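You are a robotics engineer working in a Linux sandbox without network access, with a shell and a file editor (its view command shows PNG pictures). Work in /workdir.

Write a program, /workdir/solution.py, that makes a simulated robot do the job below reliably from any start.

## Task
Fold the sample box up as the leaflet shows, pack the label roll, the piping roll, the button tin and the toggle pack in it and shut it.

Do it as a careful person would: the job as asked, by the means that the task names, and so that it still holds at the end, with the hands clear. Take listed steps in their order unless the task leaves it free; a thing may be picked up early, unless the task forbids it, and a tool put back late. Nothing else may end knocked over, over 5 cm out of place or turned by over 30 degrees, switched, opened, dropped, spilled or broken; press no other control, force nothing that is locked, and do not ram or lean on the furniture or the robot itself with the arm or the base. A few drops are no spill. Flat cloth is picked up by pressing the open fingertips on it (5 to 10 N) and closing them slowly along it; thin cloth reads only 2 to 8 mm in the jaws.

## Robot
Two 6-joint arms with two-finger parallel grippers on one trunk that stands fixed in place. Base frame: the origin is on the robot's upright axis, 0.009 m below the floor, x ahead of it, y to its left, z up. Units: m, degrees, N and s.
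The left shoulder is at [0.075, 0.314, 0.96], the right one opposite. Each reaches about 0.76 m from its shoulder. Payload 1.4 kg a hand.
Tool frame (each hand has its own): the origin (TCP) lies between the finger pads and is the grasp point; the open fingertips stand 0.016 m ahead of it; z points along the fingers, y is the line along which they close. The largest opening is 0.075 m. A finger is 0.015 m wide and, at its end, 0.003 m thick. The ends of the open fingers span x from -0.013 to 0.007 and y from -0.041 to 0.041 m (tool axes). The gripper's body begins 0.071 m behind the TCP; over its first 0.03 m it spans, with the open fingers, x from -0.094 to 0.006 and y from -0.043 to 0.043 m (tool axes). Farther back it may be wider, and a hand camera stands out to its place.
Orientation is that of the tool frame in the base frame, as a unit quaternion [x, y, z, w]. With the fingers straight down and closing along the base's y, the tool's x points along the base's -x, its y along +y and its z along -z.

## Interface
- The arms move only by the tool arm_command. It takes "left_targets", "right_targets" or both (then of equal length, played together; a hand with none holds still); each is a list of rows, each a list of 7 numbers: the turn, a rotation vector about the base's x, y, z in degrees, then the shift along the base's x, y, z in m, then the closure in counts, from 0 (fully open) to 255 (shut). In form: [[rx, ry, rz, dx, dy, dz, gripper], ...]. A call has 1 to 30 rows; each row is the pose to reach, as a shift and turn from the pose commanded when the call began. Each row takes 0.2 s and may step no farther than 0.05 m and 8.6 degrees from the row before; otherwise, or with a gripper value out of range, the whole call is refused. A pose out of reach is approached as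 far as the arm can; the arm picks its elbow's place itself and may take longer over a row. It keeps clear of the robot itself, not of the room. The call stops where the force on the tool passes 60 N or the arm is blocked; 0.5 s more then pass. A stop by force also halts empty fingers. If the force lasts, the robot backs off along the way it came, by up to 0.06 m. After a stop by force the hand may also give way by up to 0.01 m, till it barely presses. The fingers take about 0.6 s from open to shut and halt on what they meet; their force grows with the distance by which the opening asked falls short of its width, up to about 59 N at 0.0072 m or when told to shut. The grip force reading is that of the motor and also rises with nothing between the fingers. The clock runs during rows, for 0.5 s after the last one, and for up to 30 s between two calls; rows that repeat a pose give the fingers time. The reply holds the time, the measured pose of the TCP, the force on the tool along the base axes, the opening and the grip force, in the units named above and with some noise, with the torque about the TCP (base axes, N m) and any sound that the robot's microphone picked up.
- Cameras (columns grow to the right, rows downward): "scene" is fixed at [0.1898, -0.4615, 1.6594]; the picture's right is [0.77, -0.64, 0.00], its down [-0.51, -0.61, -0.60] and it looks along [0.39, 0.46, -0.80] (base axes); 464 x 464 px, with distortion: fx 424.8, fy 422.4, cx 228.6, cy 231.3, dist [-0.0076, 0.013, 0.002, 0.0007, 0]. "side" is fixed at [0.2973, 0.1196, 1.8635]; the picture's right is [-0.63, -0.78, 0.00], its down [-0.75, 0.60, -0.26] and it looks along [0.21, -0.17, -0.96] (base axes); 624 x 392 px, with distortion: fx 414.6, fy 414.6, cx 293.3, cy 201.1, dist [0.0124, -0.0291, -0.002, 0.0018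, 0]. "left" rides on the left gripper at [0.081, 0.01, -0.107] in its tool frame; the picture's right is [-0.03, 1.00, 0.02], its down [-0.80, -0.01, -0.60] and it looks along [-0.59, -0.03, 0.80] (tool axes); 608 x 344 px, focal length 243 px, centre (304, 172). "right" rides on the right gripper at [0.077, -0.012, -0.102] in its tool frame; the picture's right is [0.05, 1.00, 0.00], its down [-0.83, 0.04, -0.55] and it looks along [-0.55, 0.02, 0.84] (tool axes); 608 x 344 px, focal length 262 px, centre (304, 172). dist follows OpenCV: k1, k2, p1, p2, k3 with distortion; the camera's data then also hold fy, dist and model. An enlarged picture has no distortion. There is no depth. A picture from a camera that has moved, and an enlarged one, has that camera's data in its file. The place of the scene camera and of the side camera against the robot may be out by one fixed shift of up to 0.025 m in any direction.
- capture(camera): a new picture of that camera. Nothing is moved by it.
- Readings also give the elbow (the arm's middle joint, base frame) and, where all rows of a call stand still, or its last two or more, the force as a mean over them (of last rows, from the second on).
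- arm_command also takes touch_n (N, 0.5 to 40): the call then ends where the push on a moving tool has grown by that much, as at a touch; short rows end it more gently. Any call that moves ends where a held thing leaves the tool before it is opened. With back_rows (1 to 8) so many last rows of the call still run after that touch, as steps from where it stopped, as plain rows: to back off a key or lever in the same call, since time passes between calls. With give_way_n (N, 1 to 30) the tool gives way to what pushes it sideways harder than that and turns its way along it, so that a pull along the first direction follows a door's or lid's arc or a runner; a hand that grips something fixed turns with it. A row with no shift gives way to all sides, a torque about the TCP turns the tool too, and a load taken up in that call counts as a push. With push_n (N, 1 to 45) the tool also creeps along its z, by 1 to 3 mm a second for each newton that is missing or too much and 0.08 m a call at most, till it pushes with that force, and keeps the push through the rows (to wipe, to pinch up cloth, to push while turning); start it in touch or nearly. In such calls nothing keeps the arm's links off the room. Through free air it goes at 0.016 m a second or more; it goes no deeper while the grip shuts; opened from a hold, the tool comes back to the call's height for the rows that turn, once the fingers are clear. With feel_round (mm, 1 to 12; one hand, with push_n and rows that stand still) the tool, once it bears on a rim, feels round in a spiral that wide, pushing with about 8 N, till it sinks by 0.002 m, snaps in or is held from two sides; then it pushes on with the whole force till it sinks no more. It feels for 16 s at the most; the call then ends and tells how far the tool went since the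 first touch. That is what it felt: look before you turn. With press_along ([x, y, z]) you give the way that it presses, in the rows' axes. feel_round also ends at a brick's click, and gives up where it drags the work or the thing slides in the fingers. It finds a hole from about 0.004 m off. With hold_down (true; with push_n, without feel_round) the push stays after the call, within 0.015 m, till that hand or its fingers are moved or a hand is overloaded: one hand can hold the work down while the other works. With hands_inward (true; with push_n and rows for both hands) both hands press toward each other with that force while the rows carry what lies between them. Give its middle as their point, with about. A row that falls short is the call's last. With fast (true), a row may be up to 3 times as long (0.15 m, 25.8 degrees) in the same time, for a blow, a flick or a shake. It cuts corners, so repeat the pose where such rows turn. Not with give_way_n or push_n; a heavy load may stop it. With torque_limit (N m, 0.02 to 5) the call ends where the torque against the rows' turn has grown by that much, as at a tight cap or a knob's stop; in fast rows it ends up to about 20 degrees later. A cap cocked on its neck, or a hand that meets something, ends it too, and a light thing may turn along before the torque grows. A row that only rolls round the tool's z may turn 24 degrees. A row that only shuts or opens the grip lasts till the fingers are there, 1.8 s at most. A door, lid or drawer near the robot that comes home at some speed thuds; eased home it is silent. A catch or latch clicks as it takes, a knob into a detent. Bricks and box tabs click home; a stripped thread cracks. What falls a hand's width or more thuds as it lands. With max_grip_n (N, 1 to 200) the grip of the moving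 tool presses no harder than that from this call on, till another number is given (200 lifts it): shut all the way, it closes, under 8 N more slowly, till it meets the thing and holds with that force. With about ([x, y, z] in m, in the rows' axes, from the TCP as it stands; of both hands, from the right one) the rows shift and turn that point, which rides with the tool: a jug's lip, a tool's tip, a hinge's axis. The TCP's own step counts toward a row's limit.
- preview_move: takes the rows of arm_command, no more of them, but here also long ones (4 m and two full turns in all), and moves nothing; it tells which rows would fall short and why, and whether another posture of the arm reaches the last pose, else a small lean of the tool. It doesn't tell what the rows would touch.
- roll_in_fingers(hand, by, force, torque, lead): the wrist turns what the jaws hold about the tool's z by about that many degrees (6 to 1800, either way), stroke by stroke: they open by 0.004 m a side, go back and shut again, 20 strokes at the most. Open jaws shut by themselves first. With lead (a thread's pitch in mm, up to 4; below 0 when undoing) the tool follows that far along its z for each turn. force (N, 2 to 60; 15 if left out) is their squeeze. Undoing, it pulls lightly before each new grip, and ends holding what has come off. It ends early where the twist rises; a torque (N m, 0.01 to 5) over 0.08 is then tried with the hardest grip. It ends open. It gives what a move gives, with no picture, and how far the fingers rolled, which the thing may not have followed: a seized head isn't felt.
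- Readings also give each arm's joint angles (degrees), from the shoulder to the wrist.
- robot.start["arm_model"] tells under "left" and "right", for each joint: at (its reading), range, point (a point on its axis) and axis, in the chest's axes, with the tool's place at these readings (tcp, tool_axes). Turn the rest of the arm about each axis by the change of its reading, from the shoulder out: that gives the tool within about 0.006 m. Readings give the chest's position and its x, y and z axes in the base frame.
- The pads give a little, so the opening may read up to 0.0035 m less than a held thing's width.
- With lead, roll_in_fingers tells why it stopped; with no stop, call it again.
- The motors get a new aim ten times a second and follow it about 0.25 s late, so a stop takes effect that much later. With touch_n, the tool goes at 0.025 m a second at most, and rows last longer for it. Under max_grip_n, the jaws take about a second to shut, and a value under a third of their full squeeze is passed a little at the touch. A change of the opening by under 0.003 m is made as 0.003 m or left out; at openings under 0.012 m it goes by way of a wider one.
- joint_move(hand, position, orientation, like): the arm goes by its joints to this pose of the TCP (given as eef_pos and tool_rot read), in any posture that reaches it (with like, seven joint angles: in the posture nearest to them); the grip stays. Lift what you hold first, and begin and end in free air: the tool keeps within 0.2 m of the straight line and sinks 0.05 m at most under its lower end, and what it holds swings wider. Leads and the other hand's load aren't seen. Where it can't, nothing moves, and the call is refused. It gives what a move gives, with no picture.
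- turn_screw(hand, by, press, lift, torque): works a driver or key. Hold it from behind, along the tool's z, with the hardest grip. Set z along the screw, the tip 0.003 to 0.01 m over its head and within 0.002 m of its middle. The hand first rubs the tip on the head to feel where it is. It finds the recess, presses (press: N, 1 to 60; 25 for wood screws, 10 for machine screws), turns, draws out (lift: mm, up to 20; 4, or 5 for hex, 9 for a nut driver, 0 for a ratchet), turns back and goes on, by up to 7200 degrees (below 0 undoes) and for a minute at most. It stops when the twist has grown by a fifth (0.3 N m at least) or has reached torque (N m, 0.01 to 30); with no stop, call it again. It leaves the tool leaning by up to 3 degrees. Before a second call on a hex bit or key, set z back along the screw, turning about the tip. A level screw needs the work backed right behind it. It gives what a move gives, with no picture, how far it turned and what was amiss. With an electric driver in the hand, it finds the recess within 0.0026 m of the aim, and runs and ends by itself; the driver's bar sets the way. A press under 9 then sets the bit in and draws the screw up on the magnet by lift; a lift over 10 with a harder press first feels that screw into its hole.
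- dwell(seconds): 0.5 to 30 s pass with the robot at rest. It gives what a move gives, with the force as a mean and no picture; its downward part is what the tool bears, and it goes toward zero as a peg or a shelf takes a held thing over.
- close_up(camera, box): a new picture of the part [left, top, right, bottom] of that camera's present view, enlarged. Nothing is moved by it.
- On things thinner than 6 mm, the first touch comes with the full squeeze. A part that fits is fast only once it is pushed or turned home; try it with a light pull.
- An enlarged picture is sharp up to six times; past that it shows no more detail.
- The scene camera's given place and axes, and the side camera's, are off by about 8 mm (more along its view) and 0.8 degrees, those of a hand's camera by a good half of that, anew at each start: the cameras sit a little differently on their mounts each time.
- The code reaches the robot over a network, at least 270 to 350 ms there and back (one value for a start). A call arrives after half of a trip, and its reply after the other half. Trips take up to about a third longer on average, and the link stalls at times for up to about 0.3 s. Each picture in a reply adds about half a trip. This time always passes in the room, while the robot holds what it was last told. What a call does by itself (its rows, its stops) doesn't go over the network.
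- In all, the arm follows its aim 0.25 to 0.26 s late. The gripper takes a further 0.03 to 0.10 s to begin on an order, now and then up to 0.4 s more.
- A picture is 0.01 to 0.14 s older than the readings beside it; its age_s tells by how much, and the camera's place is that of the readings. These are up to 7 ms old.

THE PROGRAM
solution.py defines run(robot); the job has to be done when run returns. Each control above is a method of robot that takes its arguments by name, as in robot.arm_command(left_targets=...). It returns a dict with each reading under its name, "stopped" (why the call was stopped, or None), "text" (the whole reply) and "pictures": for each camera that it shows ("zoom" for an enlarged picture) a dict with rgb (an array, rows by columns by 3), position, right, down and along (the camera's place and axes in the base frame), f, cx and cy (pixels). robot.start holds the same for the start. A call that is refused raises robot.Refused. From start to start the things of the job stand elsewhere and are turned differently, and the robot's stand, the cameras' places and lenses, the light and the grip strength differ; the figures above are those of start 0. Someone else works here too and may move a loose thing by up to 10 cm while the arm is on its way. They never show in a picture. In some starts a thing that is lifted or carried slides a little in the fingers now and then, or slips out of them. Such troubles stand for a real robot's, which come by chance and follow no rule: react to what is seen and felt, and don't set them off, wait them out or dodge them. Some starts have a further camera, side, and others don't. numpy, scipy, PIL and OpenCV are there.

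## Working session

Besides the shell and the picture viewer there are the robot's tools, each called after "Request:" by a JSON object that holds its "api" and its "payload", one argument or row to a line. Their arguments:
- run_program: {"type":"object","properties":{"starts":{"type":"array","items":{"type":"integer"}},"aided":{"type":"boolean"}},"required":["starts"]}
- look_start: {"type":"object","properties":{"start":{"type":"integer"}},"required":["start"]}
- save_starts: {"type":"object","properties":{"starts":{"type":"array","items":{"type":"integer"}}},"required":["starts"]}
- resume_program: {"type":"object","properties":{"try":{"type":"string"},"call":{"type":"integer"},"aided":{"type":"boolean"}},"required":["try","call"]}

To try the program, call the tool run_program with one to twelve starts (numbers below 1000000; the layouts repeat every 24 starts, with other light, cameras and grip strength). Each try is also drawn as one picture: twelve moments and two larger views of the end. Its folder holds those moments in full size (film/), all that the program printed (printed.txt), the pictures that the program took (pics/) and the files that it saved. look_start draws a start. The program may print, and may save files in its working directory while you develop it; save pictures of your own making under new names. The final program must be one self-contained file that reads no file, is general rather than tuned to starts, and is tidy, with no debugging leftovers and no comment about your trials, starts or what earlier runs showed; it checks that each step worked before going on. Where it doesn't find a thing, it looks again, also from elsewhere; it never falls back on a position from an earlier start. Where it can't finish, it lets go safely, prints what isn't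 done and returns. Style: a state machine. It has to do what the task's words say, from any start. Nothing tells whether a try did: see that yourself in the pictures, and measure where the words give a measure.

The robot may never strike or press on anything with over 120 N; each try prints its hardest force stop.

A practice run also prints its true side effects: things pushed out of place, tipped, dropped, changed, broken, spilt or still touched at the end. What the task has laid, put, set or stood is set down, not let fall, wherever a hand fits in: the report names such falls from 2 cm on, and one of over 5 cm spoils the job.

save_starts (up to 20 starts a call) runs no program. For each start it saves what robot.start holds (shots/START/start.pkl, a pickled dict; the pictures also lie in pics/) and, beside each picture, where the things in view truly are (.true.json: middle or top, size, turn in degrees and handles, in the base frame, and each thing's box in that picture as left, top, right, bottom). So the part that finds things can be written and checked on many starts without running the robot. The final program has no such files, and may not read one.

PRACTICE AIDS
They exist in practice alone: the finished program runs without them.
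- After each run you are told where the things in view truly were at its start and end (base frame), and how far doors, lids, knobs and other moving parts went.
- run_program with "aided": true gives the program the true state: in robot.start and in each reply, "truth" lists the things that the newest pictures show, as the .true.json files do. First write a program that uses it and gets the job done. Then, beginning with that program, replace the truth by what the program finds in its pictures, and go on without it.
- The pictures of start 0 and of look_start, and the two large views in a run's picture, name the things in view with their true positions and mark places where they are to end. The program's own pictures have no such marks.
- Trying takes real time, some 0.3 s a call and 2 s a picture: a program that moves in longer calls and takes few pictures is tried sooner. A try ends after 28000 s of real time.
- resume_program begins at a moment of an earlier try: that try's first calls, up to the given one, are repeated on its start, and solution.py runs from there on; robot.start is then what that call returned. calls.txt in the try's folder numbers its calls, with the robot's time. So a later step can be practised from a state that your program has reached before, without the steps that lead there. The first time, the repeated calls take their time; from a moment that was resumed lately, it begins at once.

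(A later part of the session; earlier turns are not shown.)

```bash
cd /workdir && ls src && wc -l src/* && cat build && cat sm && cat rg
```

```text
a_base.py
b_box.py
c_things.py
d_motion.py
e_bench.py
f_job.py
z_dev.py
z_exp.py
  199 src/a_base.py
  375 src/b_box.py
  176 src/c_things.py
  185 src/d_motion.py
  347 src/e_bench.py
  495 src/f_job.py
  110 src/z_dev.py
    0 src/z_exp.py
 1887 total
#!/bin/sh
# ./build final | ./build "dict-args e.g. resume='054_start2/state26',ticks=3,until='x',fails=0,state='y'"
cd /workdir; cat src/[a-f]_*.py > solution.py; [ "$1" = final ] || { cat src/z_dev.py src/z_exp.py; echo "CFG=dict($1)"; } >> solution.py; python3 -m py_compile solution.py
#!/usr/bin/env python3
# ./sm NNN : one short summary per start of that run
import sys,glob,re
for f in sorted(glob.glob('/workdir/runs/%s*/log.txt'%sys.argv[1]),key=lambda f:int(re.search(r'start(\d+)',f)[1])):
    out=[];last=None;st=None;L=open(f).read().split('\n')
    for l in L:
        w=l.split()
        if not w: continue
        if w[0]=='==' and w[1]!=st: st=w[1];out.append('|%s@%s'%(st.replace('fold_',''),w[2]))
        elif 'STROKE' in l:
            k=w[2][0]+':'+''.join(x[0] for x in w[3:-3])+w[-2]
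            out.append(w[-1] if k==last else k+' '+w[-1]);last=k
        elif w[0]=='TROUBLE': out.append('!(%s)'%l[8:60].replace('the ',''))
        elif 'MISS' in l: out.append('miss'+w[0])
        elif 'Error' in l: out.append(l[:80])
        elif 'blocked' in l or 'force on' in l or 'leant' in l or 'left the' in l or 'thud' in l: out.append('stop'+w[0])
    print(f.split('/')[3],*out,[l for l in L if l.startswith('==')][-1].split()[-1])
#!/bin/sh
# ./rg run start from to
N=3000 ./lg runs/$1_start$2 all | awk -v a=$3 -v b=$4 '($1+0>=a && $1+0<=b)' | sed 's/ moved / m/;s/ err / e/' | cut -c1-${W:-140} | head -${M:-60}; echo
```

```bash
cd /workdir && cat src/f_job*
```

```text
# ---------------------------------------------------------------- where the fingers go, in the box frame

DIP, ROLL, PITCH = -3.5, 30, 45
FLAT = 10  # a panel that rests lower than this has to be taken from the very table
SPRING_BACK = 0.58  # the part of a bend that a crease keeps
END = {"front": -1, "back": 1}
EAR_BEND = {"front": 151, "back": 156}
LOCKED = {"front wall": 90, "wall top": 86, "inner wall": 93,
          **{f"{flank} {fold}": 89 for flank in FLANK for fold in ("side", "front ear")}}
LID_REACH = 85  # how far from its crease the lid is pushed shut
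TUCKING = [(62, 86, 25), (64, 98, 25), (67, 106, 25), (69, 106, 25), (72, 105, 25), (75, 104, 21), (78, 102, 14),
           (80, 101, 10), (80, 101, 10)]


def crease_way(fold, facing, tilt, inset, roll, gap=WIDE, press=0, shove=0):
    """One fingertip stands inset from the fold's crease; the other lies outward of it, lifted by the roll."""
    panel = PANELS[fold]
    target = way(vec(-inset, -16 * facing * abs(panel.outward[1]), HALF_CARD),
                 attitude(85 * facing, tilt, -facing * roll), gap, vec(-shove, 0, -press), vec(4, facing * gap / 2, 16))
    return framed(pose(panel.hinge, rot(bearing(*panel.outward[:2]) * Z)), target)


def plan_stroke(length, inset, angle, furthest):
    """The rolls and the openings of a stroke at a panel, and the angle that it should reach.

    The panel's edge clings to the outer finger and rolls along with it; the jaws close a little too much, which
    keeps up their squeeze. Once the panel is steep enough to slide along the finger, they push it right over.
    """
    rolls = np.linspace(DIP if angle < FLAT else 0, ROLL, 15)
    excess = np.interp(rolls, [-1, 22], [8, 19] if angle < FLAT else [3, 6])
    slopes = np.degrees(np.arcsin(np.minimum(1, sin(angle) + inset * sin(rolls) / length)))
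    tightest = inset * sin(furthest) / sin(furthest - rolls)
    gaps = np.maximum(inset * cos(rolls) + length * cos(slopes) - excess, tightest)
    if slopes[-1] < 68:
        return rolls, gaps, ROLL + slopes[-1] - 10
    return np.r_[rolls, [ROLL] * 5], np.r_[gaps, np.linspace(gaps[-1], tightest[-1], 5)], furthest


def crease_vantage(fold, facing, tilt, angle):
    """From here the panel's edge shows against the table, in a place that tells its angle."""
    return raised(crease_way(fold, facing, tilt, np.interp(angle, [25, 80], [-15, 145]), 0), 65)


def crease_needs(hand, *stance):
    return {hand: [crease_way(*stance, *settings, press=30) for settings in ((20, -3, WIDE), (40, ROLL, 20))]
            + [crease_vantage(*stance, angle) for angle in (0, 90)]}


def ear_way(flank, end, angle, gap):
    """The fingers lie on both faces of an ear of a raised side."""
    sense, onward = FLANK[flank], END[end]
    reach, twist, first_tilt = (20, max(angle, 25), 0) if end == "front" else (27, angle, 18)
    tilt = np.interp(angle, [40, 75, 110, 145], [first_tilt, 11, 11, 0])
    return way(vec(88.5 * sense, 68.3 * onward, 22) + reach * vec(-sense * sin(angle), onward * cos(angle), 0),
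               attitude(onward * (90 + sense * twist), tilt), gap)


def pitch_way(pitch):
    """The fingers lie on both faces of the left side, with the box pitched forward about its front crease."""
    hinge = PANELS["front wall"].hinge
    return framed(pose(hinge, rot(pitch * X)) @ pose(-hinge), way(vec(-87, -35, 8), attitude(90)))


def front_place(wall, top):
    """Where to push the inner wall: close to the wall's top at first, so that the lower crease there gives first."""
    angles = wall, min(top, 85), max(top - 85, 0)
    under = folded("inner wall", vec(46, -169, -HALF_CARD), *angles) - vec(0, 4, 20)
    behind = folded("inner wall", vec(46, np.interp(top, [40, 90], [-149, -153]), -2.5), *angles)
    return under + np.clip((wall + top - 85) / 12, 0, 1) * (behind - under)


def front_way(wall, top, push=ZERO, heading=180, gap=0, lean=0):
    """The finger that will come down inside the box lies against the inner wall."""
    return way(front_place(wall, top), attitude(heading, 27, lean), gap, push, TIP - gap / 2 * Y)


def corner_way(wall, top, x, z, push=ZERO):
    """One finger lies against the inner wall and the other is at x and z, by the right side."""
    place = front_place(wall, top)
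    span = vec(x - place[0], place[2] - z)
    return way(place, attitude(100, 27, bearing(*span)), norm(span), push, TIP + vec(-3, norm(span) / 2, 0))


def pinch_way(gap, height, press=0):
    """One finger lies on the outside of the front wall, the other this far inward of it."""
    return way(vec(46, gap - 74, height), attitude(180, 27), gap, -press * Z, TIP - gap / 2 * Y)


def flap_way(wall, flap, gap, pull=0):
    """The fingers lie on both faces of the raised flap and keep the lid stretched."""
    return way(folded("flap", 264 * Y, wall, 0, flap), attitude(0, 27, wall + flap - 86), gap,
               rot(wall * X) @ vec(0, pull, 0.3 * pull))


def lid_way(wall, lid, reach, off=0):
    """The fingertips lie against the lid's outside, this far above its crease."""
    return way(folded("lid", vec(0, 118.3 + reach, -3.5), wall, lid) + off * Y,
               attitude(0, 10, -np.interp(wall + lid, [60, 120, 180], [62, 35, 30])), 0)


def tuck_way(lid, flap, reach, off=3.5):
    """The fingertips lie against the flap's outside, this far below its crease."""
    return way(folded("flap", vec(0, 251.5 + reach, -off), 90, lid, flap), attitude(0, 5, 55), 0)


def packing_ways(hand, thing, column, tilt):
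    """A thing's way over the wall to its place: the left hand fills the back row, the right hand the front row."""
    if thing == "toggle pack":
        down, y, heading = (22, 28, 0) if hand == "left" else (-22, -22, 180)
    else:
        down, y, heading = (24, 37, -90) if hand == "left" else (-23, -25, 90)
    x, entry = 35.5 * column, (-145, down) if hand == "left" else (40, -125)
    axes = attitude(heading, np.clip(tilt, *((-9, -5) if heading == -90 else (-10, 25))))
    return [way(place, axes) for place in vec([*entry, 62], [x, down, 62], [x, down, 10], [x, y, 5.5])]


# ----------------------------------------------------------------------------------------- the job

STATES = ("survey", "clear_table", "fold_sides", "fold_ears", "fold_front", "fold_wings", "fold_flap", "raise_back",
          "pack", "shut")
MOST_ROUNDS, MOST_TROUBLES = 45, 8  # in any one state


class Job(Bench):
    """The state machine: each state does one piece of the work, or sees that it is done, and names the next."""

    def survey(self):
        """find the box and the things"""
        self.look_round()
        return "clear_table"

    def clear_table(self):
        """make room for the box"""
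        ordered = sorted(THINGS, key=lambda thing: self.things[thing].place[1])
        for hand, index in (("right", 0), ("right", 1), ("left", 3), ("left", 2)):
            if self.put_aside(hand, ordered[index]):
                return "clear_table"
        return "fold_sides"

    def fold_sides(self):
        """fold up the sides"""
        return "fold_sides" if self.crease_any(("right side", "left side"), 79, 146, LID_AWAY) else "fold_ears"

    def fold_ears(self):
        """fold in the ears"""
        holders, needs = {}, {}
        ends = {flank: [end for end in END if self.belief.angle(f"{flank} {end} ear") < 80] for flank in FLANK}
        for flank in filter(ends.get, FLANK):
            holder = holders[flank] = way(vec(-50 * FLANK[flank], 12, HALF_CARD), attitude(90, 3, -24 * FLANK[flank]), 0, -12 * Z)
            ways = [raised(ear_way(flank, end, angle, 5), height) for end in ends[flank]
                    for angle, height in ((0, 0), (0, 55), (25, 0), (50, 0), (86, 55), (120, 0), (EAR_BEND[end], 0))]
            needs[flank] = {OTHER[flank]: [holder, raised(holder, 80)], flank: ways,
                            "both": [{OTHER[flank]: holder, flank: target} for target in ways]}
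        if not needs:
            return "fold_front"
        flank = max(needs, key=lambda flank: self.ease_of(needs[flank]))
        if self.bring(needs[flank], LID_AWAY):
            self.hold(OTHER[flank], holders[flank])
            for end in ends[flank]:
                self.bend_ear(flank, end)
            self.arms.park(flank)
            self.visit(OTHER[flank], raised(holders[flank], 80))
        return "fold_ears"

    def fold_front(self):
        """fold up the front wall and roll it over the ears till its tabs click"""
        holder = way(vec(-87, 28, 22), attitude(90), 0, vec(0, -2, -20))
        presser = way(vec(-65, -67, 49), attitude(90, 4, -65), 0, -16 * Z)
        pitching = [pitch_way(pitch) for pitch in range(0, PITCH + 1, 3)]
        rolling = [front_way(90, 20), corner_way(87, 55, 87, 32), front_way(88, 95, gap=60, lean=10), pinch_way(34, 6)]
        needs = {"left": [holder, raised(holder, 70), presser, raised(pitching[0], 84), pitching[-1]],
                 "right": [shifted(front_way(20, 0), vec(0, -16, z)) for z in (0, 60)] + rolling,
                 "both": [{"left": holder, "right": target} for target in rolling]}
        if not self.bring(needs, LID_AWAY):
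            return "fold_front"
        if self.belief.angle("front wall") < 17:
            self.press_front(pitching)
            return "fold_front"
        self.arms.park("right")
        self.take("left", raised(holder, 0), 200)
        self.work({"left": [holder]})
        self.belief.expect("left side", 90, 2)
        self.arms.heard = ""
        self.tip_front()
        self.pinch_front()
        self.work({"left": [raised(holder, 0)]})
        self.arms.jaws("left", 25)
        self.work({"left": [shifted(holder, shift)._replace(gap=25) for shift in vec([-3, 0, 45], [-50, 0, 55])]})
        self.lock_front(presser)
        return "fold_wings"

    def fold_wings(self):
        """fold up the lid's wings"""
        return "fold_wings" if self.crease_any(("right wing", "left wing"), 92, 170, LID_ASLANT) else "fold_flap"

    def fold_flap(self):
        """fold up the lid's flap"""
        return "fold_flap" if self.crease_any(("flap",), 64, 125, LID_LEFT) else "raise_back"

    def raise_back(self):
        """fold up the back wall"""
        belief = self.belief
        wall, lid = belief.angle("back wall"), belief.angle("lid")
        if wall > 38:
            return "pack"
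        holder = way(vec(0, 5, HALF_CARD), attitude(0, 10, 32), 0, -22 * Z)
        lifter = [flap_way(0, 74, 0), flap_way(60, 70, 0), lid_way(25, 0, 85, 110), lid_way(94, 30, 25)]
        if self.bring({"right": [holder], "left": lifter}, LID_LEFT):
            self.hold("right", holder)
            if wall < 10:
                self.lift_lid()
            else:
                self.push_lid((wall + 20, lid + 22, 50), (94, lid + 22, 25))
                self.arms.wait(4)
                self.work({"left": [lid_way(step, lid + 15, 25, 10) for step in np.linspace(85, 50, 5)]}, step=8)
                self.work({"left": [lid_way(50, lid + 15, 25, 110), raised(lid_way(50, 15, 25, 140), 60)]})
            self.visit("right", shifted(holder, vec(0, -45, 85)))
            self.look("left")
        return "raise_back"

    def pack(self):
        """pack the things"""
        for thing, seen in list(self.things.items()):
            place = turned(seen.place - self.belief.mean[:2], -self.belief.mean[3])
            if outside_box(place, (80, 65)) < 0:
                self.packed.append(place)
                del self.things[thing]
        if not self.things:
            return "shut"
        hand, first = "left" if len(self.packed) < 2 else "right", len(self.packed) % 2 == 0
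        nearest = sorted(self.things, key=lambda thing: -SIDE[hand] * self.things[thing].place[1])
        thing = min(nearest[:1 + first], key=THINGS.index)
        needs = {each: [target for column in (1, -1) for target in packing_ways(each, THINGS[0], column, 4)]
                 + packing_ways(each, "toggle pack", -SIDE[each], 4) for each in SIDE}
        if not self.packed and not self.bring(needs, LID_ASLANT):
            return "pack"

        def room(column):
            place = apply(packing_ways(hand, thing, column, 0)[-1].tool, TIP)[:2]
            return min([40, *(norm(place - taken) for taken in self.packed)])

        column = -SIDE[hand] if thing == "toggle pack" else max((SIDE[hand], -SIDE[hand]), key=room)
        self.pack_thing(hand, thing, column)
        return "pack"

    def shut(self):
        """shut the lid"""
        wall, lid = self.belief.angle("back wall"), self.belief.angle("lid")
        if self.is_shut():
            return None
        stop = way(vec(0, -77, 32), attitude(0, 5, 45), 0)
        needs = {"right": [stop, tuck_way(58, 70, 25, 30), tuck_way(*TUCKING[-1])],
                 "left": [lid_way(wall, lid, LID_REACH, 110), lid_way(90, 28, LID_REACH), lid_way(90, 90, LID_REACH)]}
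        if self.bring(needs, LID_LEFT):
            self.visit_alone("right", shifted(stop, vec(0, -35, 45)))
            self.work({"right": [shifted(stop, -18 * Y), stop]}, step=12)
            self.push_lid((90, max(lid, 28), LID_REACH), (90, 59, LID_REACH))
            self.tuck_flap()
            self.press_lid()
        return "shut"

    def crease_any(self, folds, enough, furthest, usual):
        """Works on one of these folds that does not yet rest at enough degrees. Tells whether there was one."""
        belief = self.belief
        folds = [fold for fold in folds if belief.angle(fold) < enough]
        if not folds:
            return False

        def merit(option, boxes=None):
            return min(self.ease_of(crease_needs(*option), boxes), 14) - abs(option[3] - 8) / 5

        options = list(product(SIDE, folds, (1, -1), (8, 0, 16, 24)))
        best = max(options, key=lambda option: merit(option) + belief.angle(option[1]) / 10 * (merit(option) > 0))
        if merit(best) < EASY:
            usual = usual if self.raised_sides() else vec(*usual[:2], belief.mean[3])
            best = max(options, key=lambda option: merit(option, self.boxes_at(usual)))
            if not self.bring(crease_needs(*best), usual):
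                return True
        self.crease(best[0], best[1:], furthest)
        return True

    def crease(self, hand, stance, furthest):
        """Bends a panel further up: one finger pins its neighbour down, the other takes its edge and rolls over."""
        arms, belief, fold = self.arms, self.belief, stance[0]
        vantage = crease_vantage(*stance, belief.angle(fold))
        if norm(change_between(arms.here(hand).tool, belief.box @ vantage.tool)) > 40:
            self.visit_alone(hand, vantage)
        panel, angle = PANELS[fold], np.clip(belief.angle(fold), 0, 90)
        inset = min(68 - panel.length * cos(angle), 0.85 * panel.length * sin(furthest - ROLL) / sin(ROLL))
        dip, press, shove = (DIP, 36, 11) if angle < FLAT else (0, 27, 4)

        def at(*settings):
            return crease_way(*stance, inset, *settings)

        self.work({hand: [raised(at(0), height) for height in (60, panel.length * sin(angle) + 12)]})
        self.work({hand: [at(dip + 1), at(dip + 1, WIDE, 4)]}, step=6)
        inset = (panel.hinge - apply(inv(belief.box) @ arms.here(hand).tool, at(0).point)) @ panel.outward
        rolls, gaps, reached = plan_stroke(panel.length, inset, angle, furthest)
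        belief.loosen(4, 2)
        belief.expect(fold, SPRING_BACK * reached, 10)
        self.work({hand: [at(dip, WIDE, press), *(at(dip, gap, press, 4) for gap in np.arange(gaps[0], WIDE - 2, 3.5)[::-1])]})
        self.work({hand: [at(roll, gap, press, shove) for roll, gap in zip(rolls, gaps)]})
        arms.wait(5)
        opening = [at(ROLL, *step) for step in np.linspace((gaps[-1], press), (WIDE, 15), 7)]
        self.work({hand: [*opening, at(ROLL - 4), raised(at(10), 25), raised(at(0), 60),
                          crease_vantage(*stance, belief.angle(fold))]})
        self.look(hand)

    def bend_ear(self, flank, end):
        """Twists an ear far enough inward, loosely between the fingers, for it to spring back square."""
        arms, hand, fold, furthest = self.arms, flank, f"{flank} {end} ear", EAR_BEND[end]
        angle = self.belief.angle(fold)

        def sweep(start, finish):
            return [ear_way(flank, end, step, 5) for step in np.linspace(start, finish, 9)]

        self.visit(hand, raised(ear_way(flank, end, angle, 40), 55))
        self.work({hand: [ear_way(flank, end, angle, 40)]}, step=12)
        taken = max(angle, 25 * (end == "front"))
        self.work({hand: [ear_way(flank, end, *step) for step in np.linspace((angle, 40), (taken, 5), 6)]
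                   + sweep(taken, furthest)})
        gripped = 1 < arms.jaws(hand, 0, 15) < 6
        arms.wait(4)
        arms.jaws(hand, 5)
        off = ear_way(flank, end, 86, 30)
        self.work({hand: [*sweep(furthest, 86), off, off, raised(off, 55)]})
        if not gripped:
            raise Trouble(f"the {fold} is not between the fingers")
        self.belief.expect(fold, SPRING_BACK * furthest, 2)
        self.belief.loosen(2, 2)

    def press_front(self, pitching):
        """Pitches the box forward by a side, so that the table starts the front wall's fold."""
        self.arms.park("right")
        self.take("left", pitching[0], 50)
        self.belief.expect("front wall", SPRING_BACK * PITCH - 4, 6)
        self.belief.loosen(6, 3)
        self.work({"left": [grip._replace(push=-5 * Z) for grip in pitching]})
        self.arms.wait(4)
        self.work({"left": pitching[::-1]})
        self.release("left", pitching[0])

    def tip_front(self):
        """Raises the front wall and tips its top in over the ears, which lie low enough only under upright sides."""
        arms, belief = self.arms, self.belief
        wall, top = belief.angle("front wall"), belief.angle("wall top") + belief.angle("inner wall")
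        start = front_way(wall, top, Y)
        self.visit("right", shifted(start, vec(0, -16, 60)))
        for fold in ("front wall", "wall top", "inner wall"):
            belief.expect(fold, 45, 14)
        self.work({"right": [shifted(start, -16 * Y), start]}, step=10)
        rising = np.linspace((wall, top), (89, max(top, 12)), 14)
        self.work({"right": [front_way(*angles, 2 * Y) for angles in rising]}, step=5, rest=8)
        arms.follow(self.on_box({"right": [front_way(90, angle) for angle in (28, 42, 54, 62, 62)]}), 7)
        light = vec(0, 1.5, -1.5)
        self.work({"right": [front_way(87, 55, light, heading) for heading in range(180, 99, -20)]}, step=6)
        self.work({"right": [corner_way(87, 55, x, z, light) for x, z in ((70, 68), (120, 68), (113, 34), (98, 32))]})
        self.work({"right": [corner_way(87, 55, 87, 32, light - 1.5 * X)]}, rest=4)
        arms.follow(self.on_box({"right": [corner_way(89, angle, 87, 28) for angle in (65, 78, 90, 100, 100)]}), 7)
        if self.tip_height("right") > 55:
            raise Trouble("the wall's top does not go down")

    def pinch_front(self):
        """Changes fingers on the inner wall, pushes it down and pinches it against the front wall."""
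        arms, push = self.arms, vec(0, 0.5, -4.5)
        self.work({"right": [corner_way(89, 95, 102, z, push) for z in (32, 63)]})
        self.work({"right": [corner_way(89, 95, x, z, push) for x, z in np.linspace((102, 63), (47, 48.3), 7)]})
        self.work({"right": [front_way(89, 95, push, 100, gap, 13) for gap in (0, 15, 30, 45, 60)]})
        self.work({"right": [front_way(89, 95, push, heading, 60, 13) for heading in range(120, 181, 20)]})
        self.work({"right": [front_way(89, 95, push, gap=60)]})
        arms.follow(self.on_box({"right": [front_way(89, angle, gap=58) for angle in (110, 122, 130, 130, 130)]}), 14)
        if self.tip_height("right") > 43:
            raise Trouble("the inner wall does not go down")
        self.work({"right": [pinch_way(40, 30, 6), pinch_way(32, 22, 8)]}, step=6)
        arms.follow(self.on_box({"right": [pinch_way(*step) for step in ((29, 14), (27, 7), (26, 7))]}), 16)
        self.work({"right": [pinch_way(gap, 7, 3) for gap in (24, 20, 16, 12, 9)]})
        arms.jaws("right", 0)

    def lock_front(self, presser):
        """Presses on the wall's top and eases the pinch, so that the tabs drop into their slots."""
        arms, belief, aside = self.arms, self.belief, shifted(presser, vec(-60, 25, 25))
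        self.work({"left": [aside, shifted(presser, vec(-15, 0, 15))]})
        self.work({"left": [raised(presser, 8), presser._replace(push=-2 * Z), presser]}, step=6, rest=4)
        for gap in (13, 0) * 5:
            if "click" not in arms.heard:
                arms.jaws("right", gap)
        arms.jaws("right", WIDE)
        self.work({"left": [raised(presser, 0), raised(presser, 15), aside]})
        arms.go({"right": [raised(arms.here("right"), 90)]})
        belief.loosen(5, 3)
        if "click" not in arms.heard:
            raise Trouble("the front wall's tabs did not click")
        for fold, angle in LOCKED.items():
            belief.expect(fold, angle, 1)
        self.look("right")

    def lift_lid(self):
        """Lifts the stretched lid by its flap, so that the back wall keeps off the table."""
        arms, flap = self.arms, self.belief.angle("flap")
        self.take("left", flap_way(0, flap, AJAR), 20)
        self.belief.expect("back wall", 25, 8)
        self.belief.expect("lid", 2, 4)
        self.work({"left": [flap_way(wall, flap - wall / 6, 0, min(4, wall / 6)) for wall in np.linspace(0, 60, 21)]})
        arms.wait(4)
        self.work({"left": [flap_way(wall, flap - 5, 0) for wall in (52, 44, 36)]})
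        arms.jaws("left", 40)
        self.work({"left": [shifted(flap_way(36, flap, 40), vec(0, -15, 50)), way(vec(0, 300, 170), attitude(0, 10, -30))]})

    def push_lid(self, *stages):
        """Gets under the lid near its end and pushes it up through stages: the wall's angle, the lid's, and the reach."""
        wall, lid = self.belief.angle("back wall"), self.belief.angle("lid")
        start = wall, lid, max(stages[0][2], np.interp(wall + lid, [40, 65], [85, 35]))
        self.visit("left", raised(lid_way(*start, 110), 40))
        self.work({"left": [lid_way(*start, off) for off in (110, 25)]})
        self.belief.expect("back wall", 48, 10)
        self.belief.expect("lid", SPRING_BACK * stages[-1][1], 10)
        for stage in stages:
            self.arms.follow(self.on_box({"left": [lid_way(*step) for step in np.linspace(start, stage, 6)]}), 10)
            start = stage

    def tuck_flap(self):
        """Lowers the lid while the other hand bends its flap in behind the front wall."""
        belief = self.belief
        self.work({"left": [lid_way(90, 59, LID_REACH)._replace(push=vec(0, -0.5, -2.5))]})
        self.work({"right": [way(place, attitude(0, 5, 55)) for place in vec([0, -100, 45], [0, -95, 110])]})
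        belief.loosen(4, 1)
        belief.expect("back wall", 89, 2)
        belief.expect("lid", 58, 5)
        belief.unsettle(["flap"], 5)
        self.look("right")
        self.work({"right": [tuck_way(60, belief.angle("flap"), 23, off) for off in (18, 5)]}, step=8)
        self.arms.follow(self.on_box({"left": [lid_way(90, step[0], LID_REACH) for step in TUCKING],
                                      "right": [tuck_way(*step) for step in TUCKING]}), 7)
        self.work({"right": [way(place, attitude(0, 5, 55)) for place in vec([0, -80, 68], [0, -125, 85])]}, step=8)
        belief.loosen(5, 3)
        belief.expect("back wall", 86, 10)
        belief.expect("lid", 92, 10)
        if self.tip_height("left") > 71:
            raise Trouble("the flap does not go in")

    def press_lid(self):
        """Presses the lid home, and looks whether it stays there."""
        home = lid_way(90, 91, LID_REACH)
        self.work({"left": [home._replace(push=-4 * Z), home._replace(push=-10 * Z)]}, step=4)
        self.arms.wait(6)
        self.work({"left": [home, raised(home, 20), shifted(home, vec(0, 110, 60))]}, step=12)
        self.arms.wait(3)
        self.belief.expect("flap", 90, 5)
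        for hand in SIDE:
            self.look(hand)
        if not self.is_shut():
            raise Trouble("the lid does not stay down")

    def is_shut(self):
        return self.belief.angle("back wall") > 80 and self.belief.angle("back wall") + self.belief.angle("lid") > 174

    def pack_thing(self, hand, thing, column):
        """Takes a thing to its place in the box, going there and back close by the shoulder to clear the lid."""
        arms, belief = self.arms, self.belief
        bypass = way(vec(290, 300 * SIDE[hand], belief.table + 45), attitude(0, -5))
        tilt = self.pick(hand, thing, -7 if hand == "left" and thing != "toggle pack" else 4)
        path = packing_ways(hand, thing, column, tilt)
        for target in (bypass, framed(belief.box, path[0])):
            self.convey(hand, thing, target)
        with suppress(Trouble):
            self.look(OTHER[hand])
        self.put(hand, thing, self.on_box({hand: path})[hand])
        self.work({hand: [raised(path[1], 15), raised(path[0], 20)]})
        belief.loosen(3, 2)
        self.look(hand)
        arms.travel(hand, raised(bypass, 30))

    def recover(self):
        """Gets the hands out of whatever they were at, and finds the box afresh."""
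        self.let_go()
        if self.desk is not None:
            self.find_box()


def run(robot):
    job, state, upset = Job(robot), STATES[0], False
    rounds, troubles = Counter(), Counter()
    while state and rounds[state] < MOST_ROUNDS and troubles[state] < MOST_TROUBLES:
        rounds[state] += 1
        try:
            if upset:
                job.recover()
            state, upset = getattr(job, state)(), False
        except (Trouble, robot.Refused) as trouble:
            print(f"While trying to {getattr(job, state).__doc__}: {trouble}.")
            troubles[state] += 1
            upset = True
    job.let_go()
    for undone in STATES[STATES.index(state):] if state else ():
        print(f"Not done: {getattr(job, undone).__doc__}.")
```

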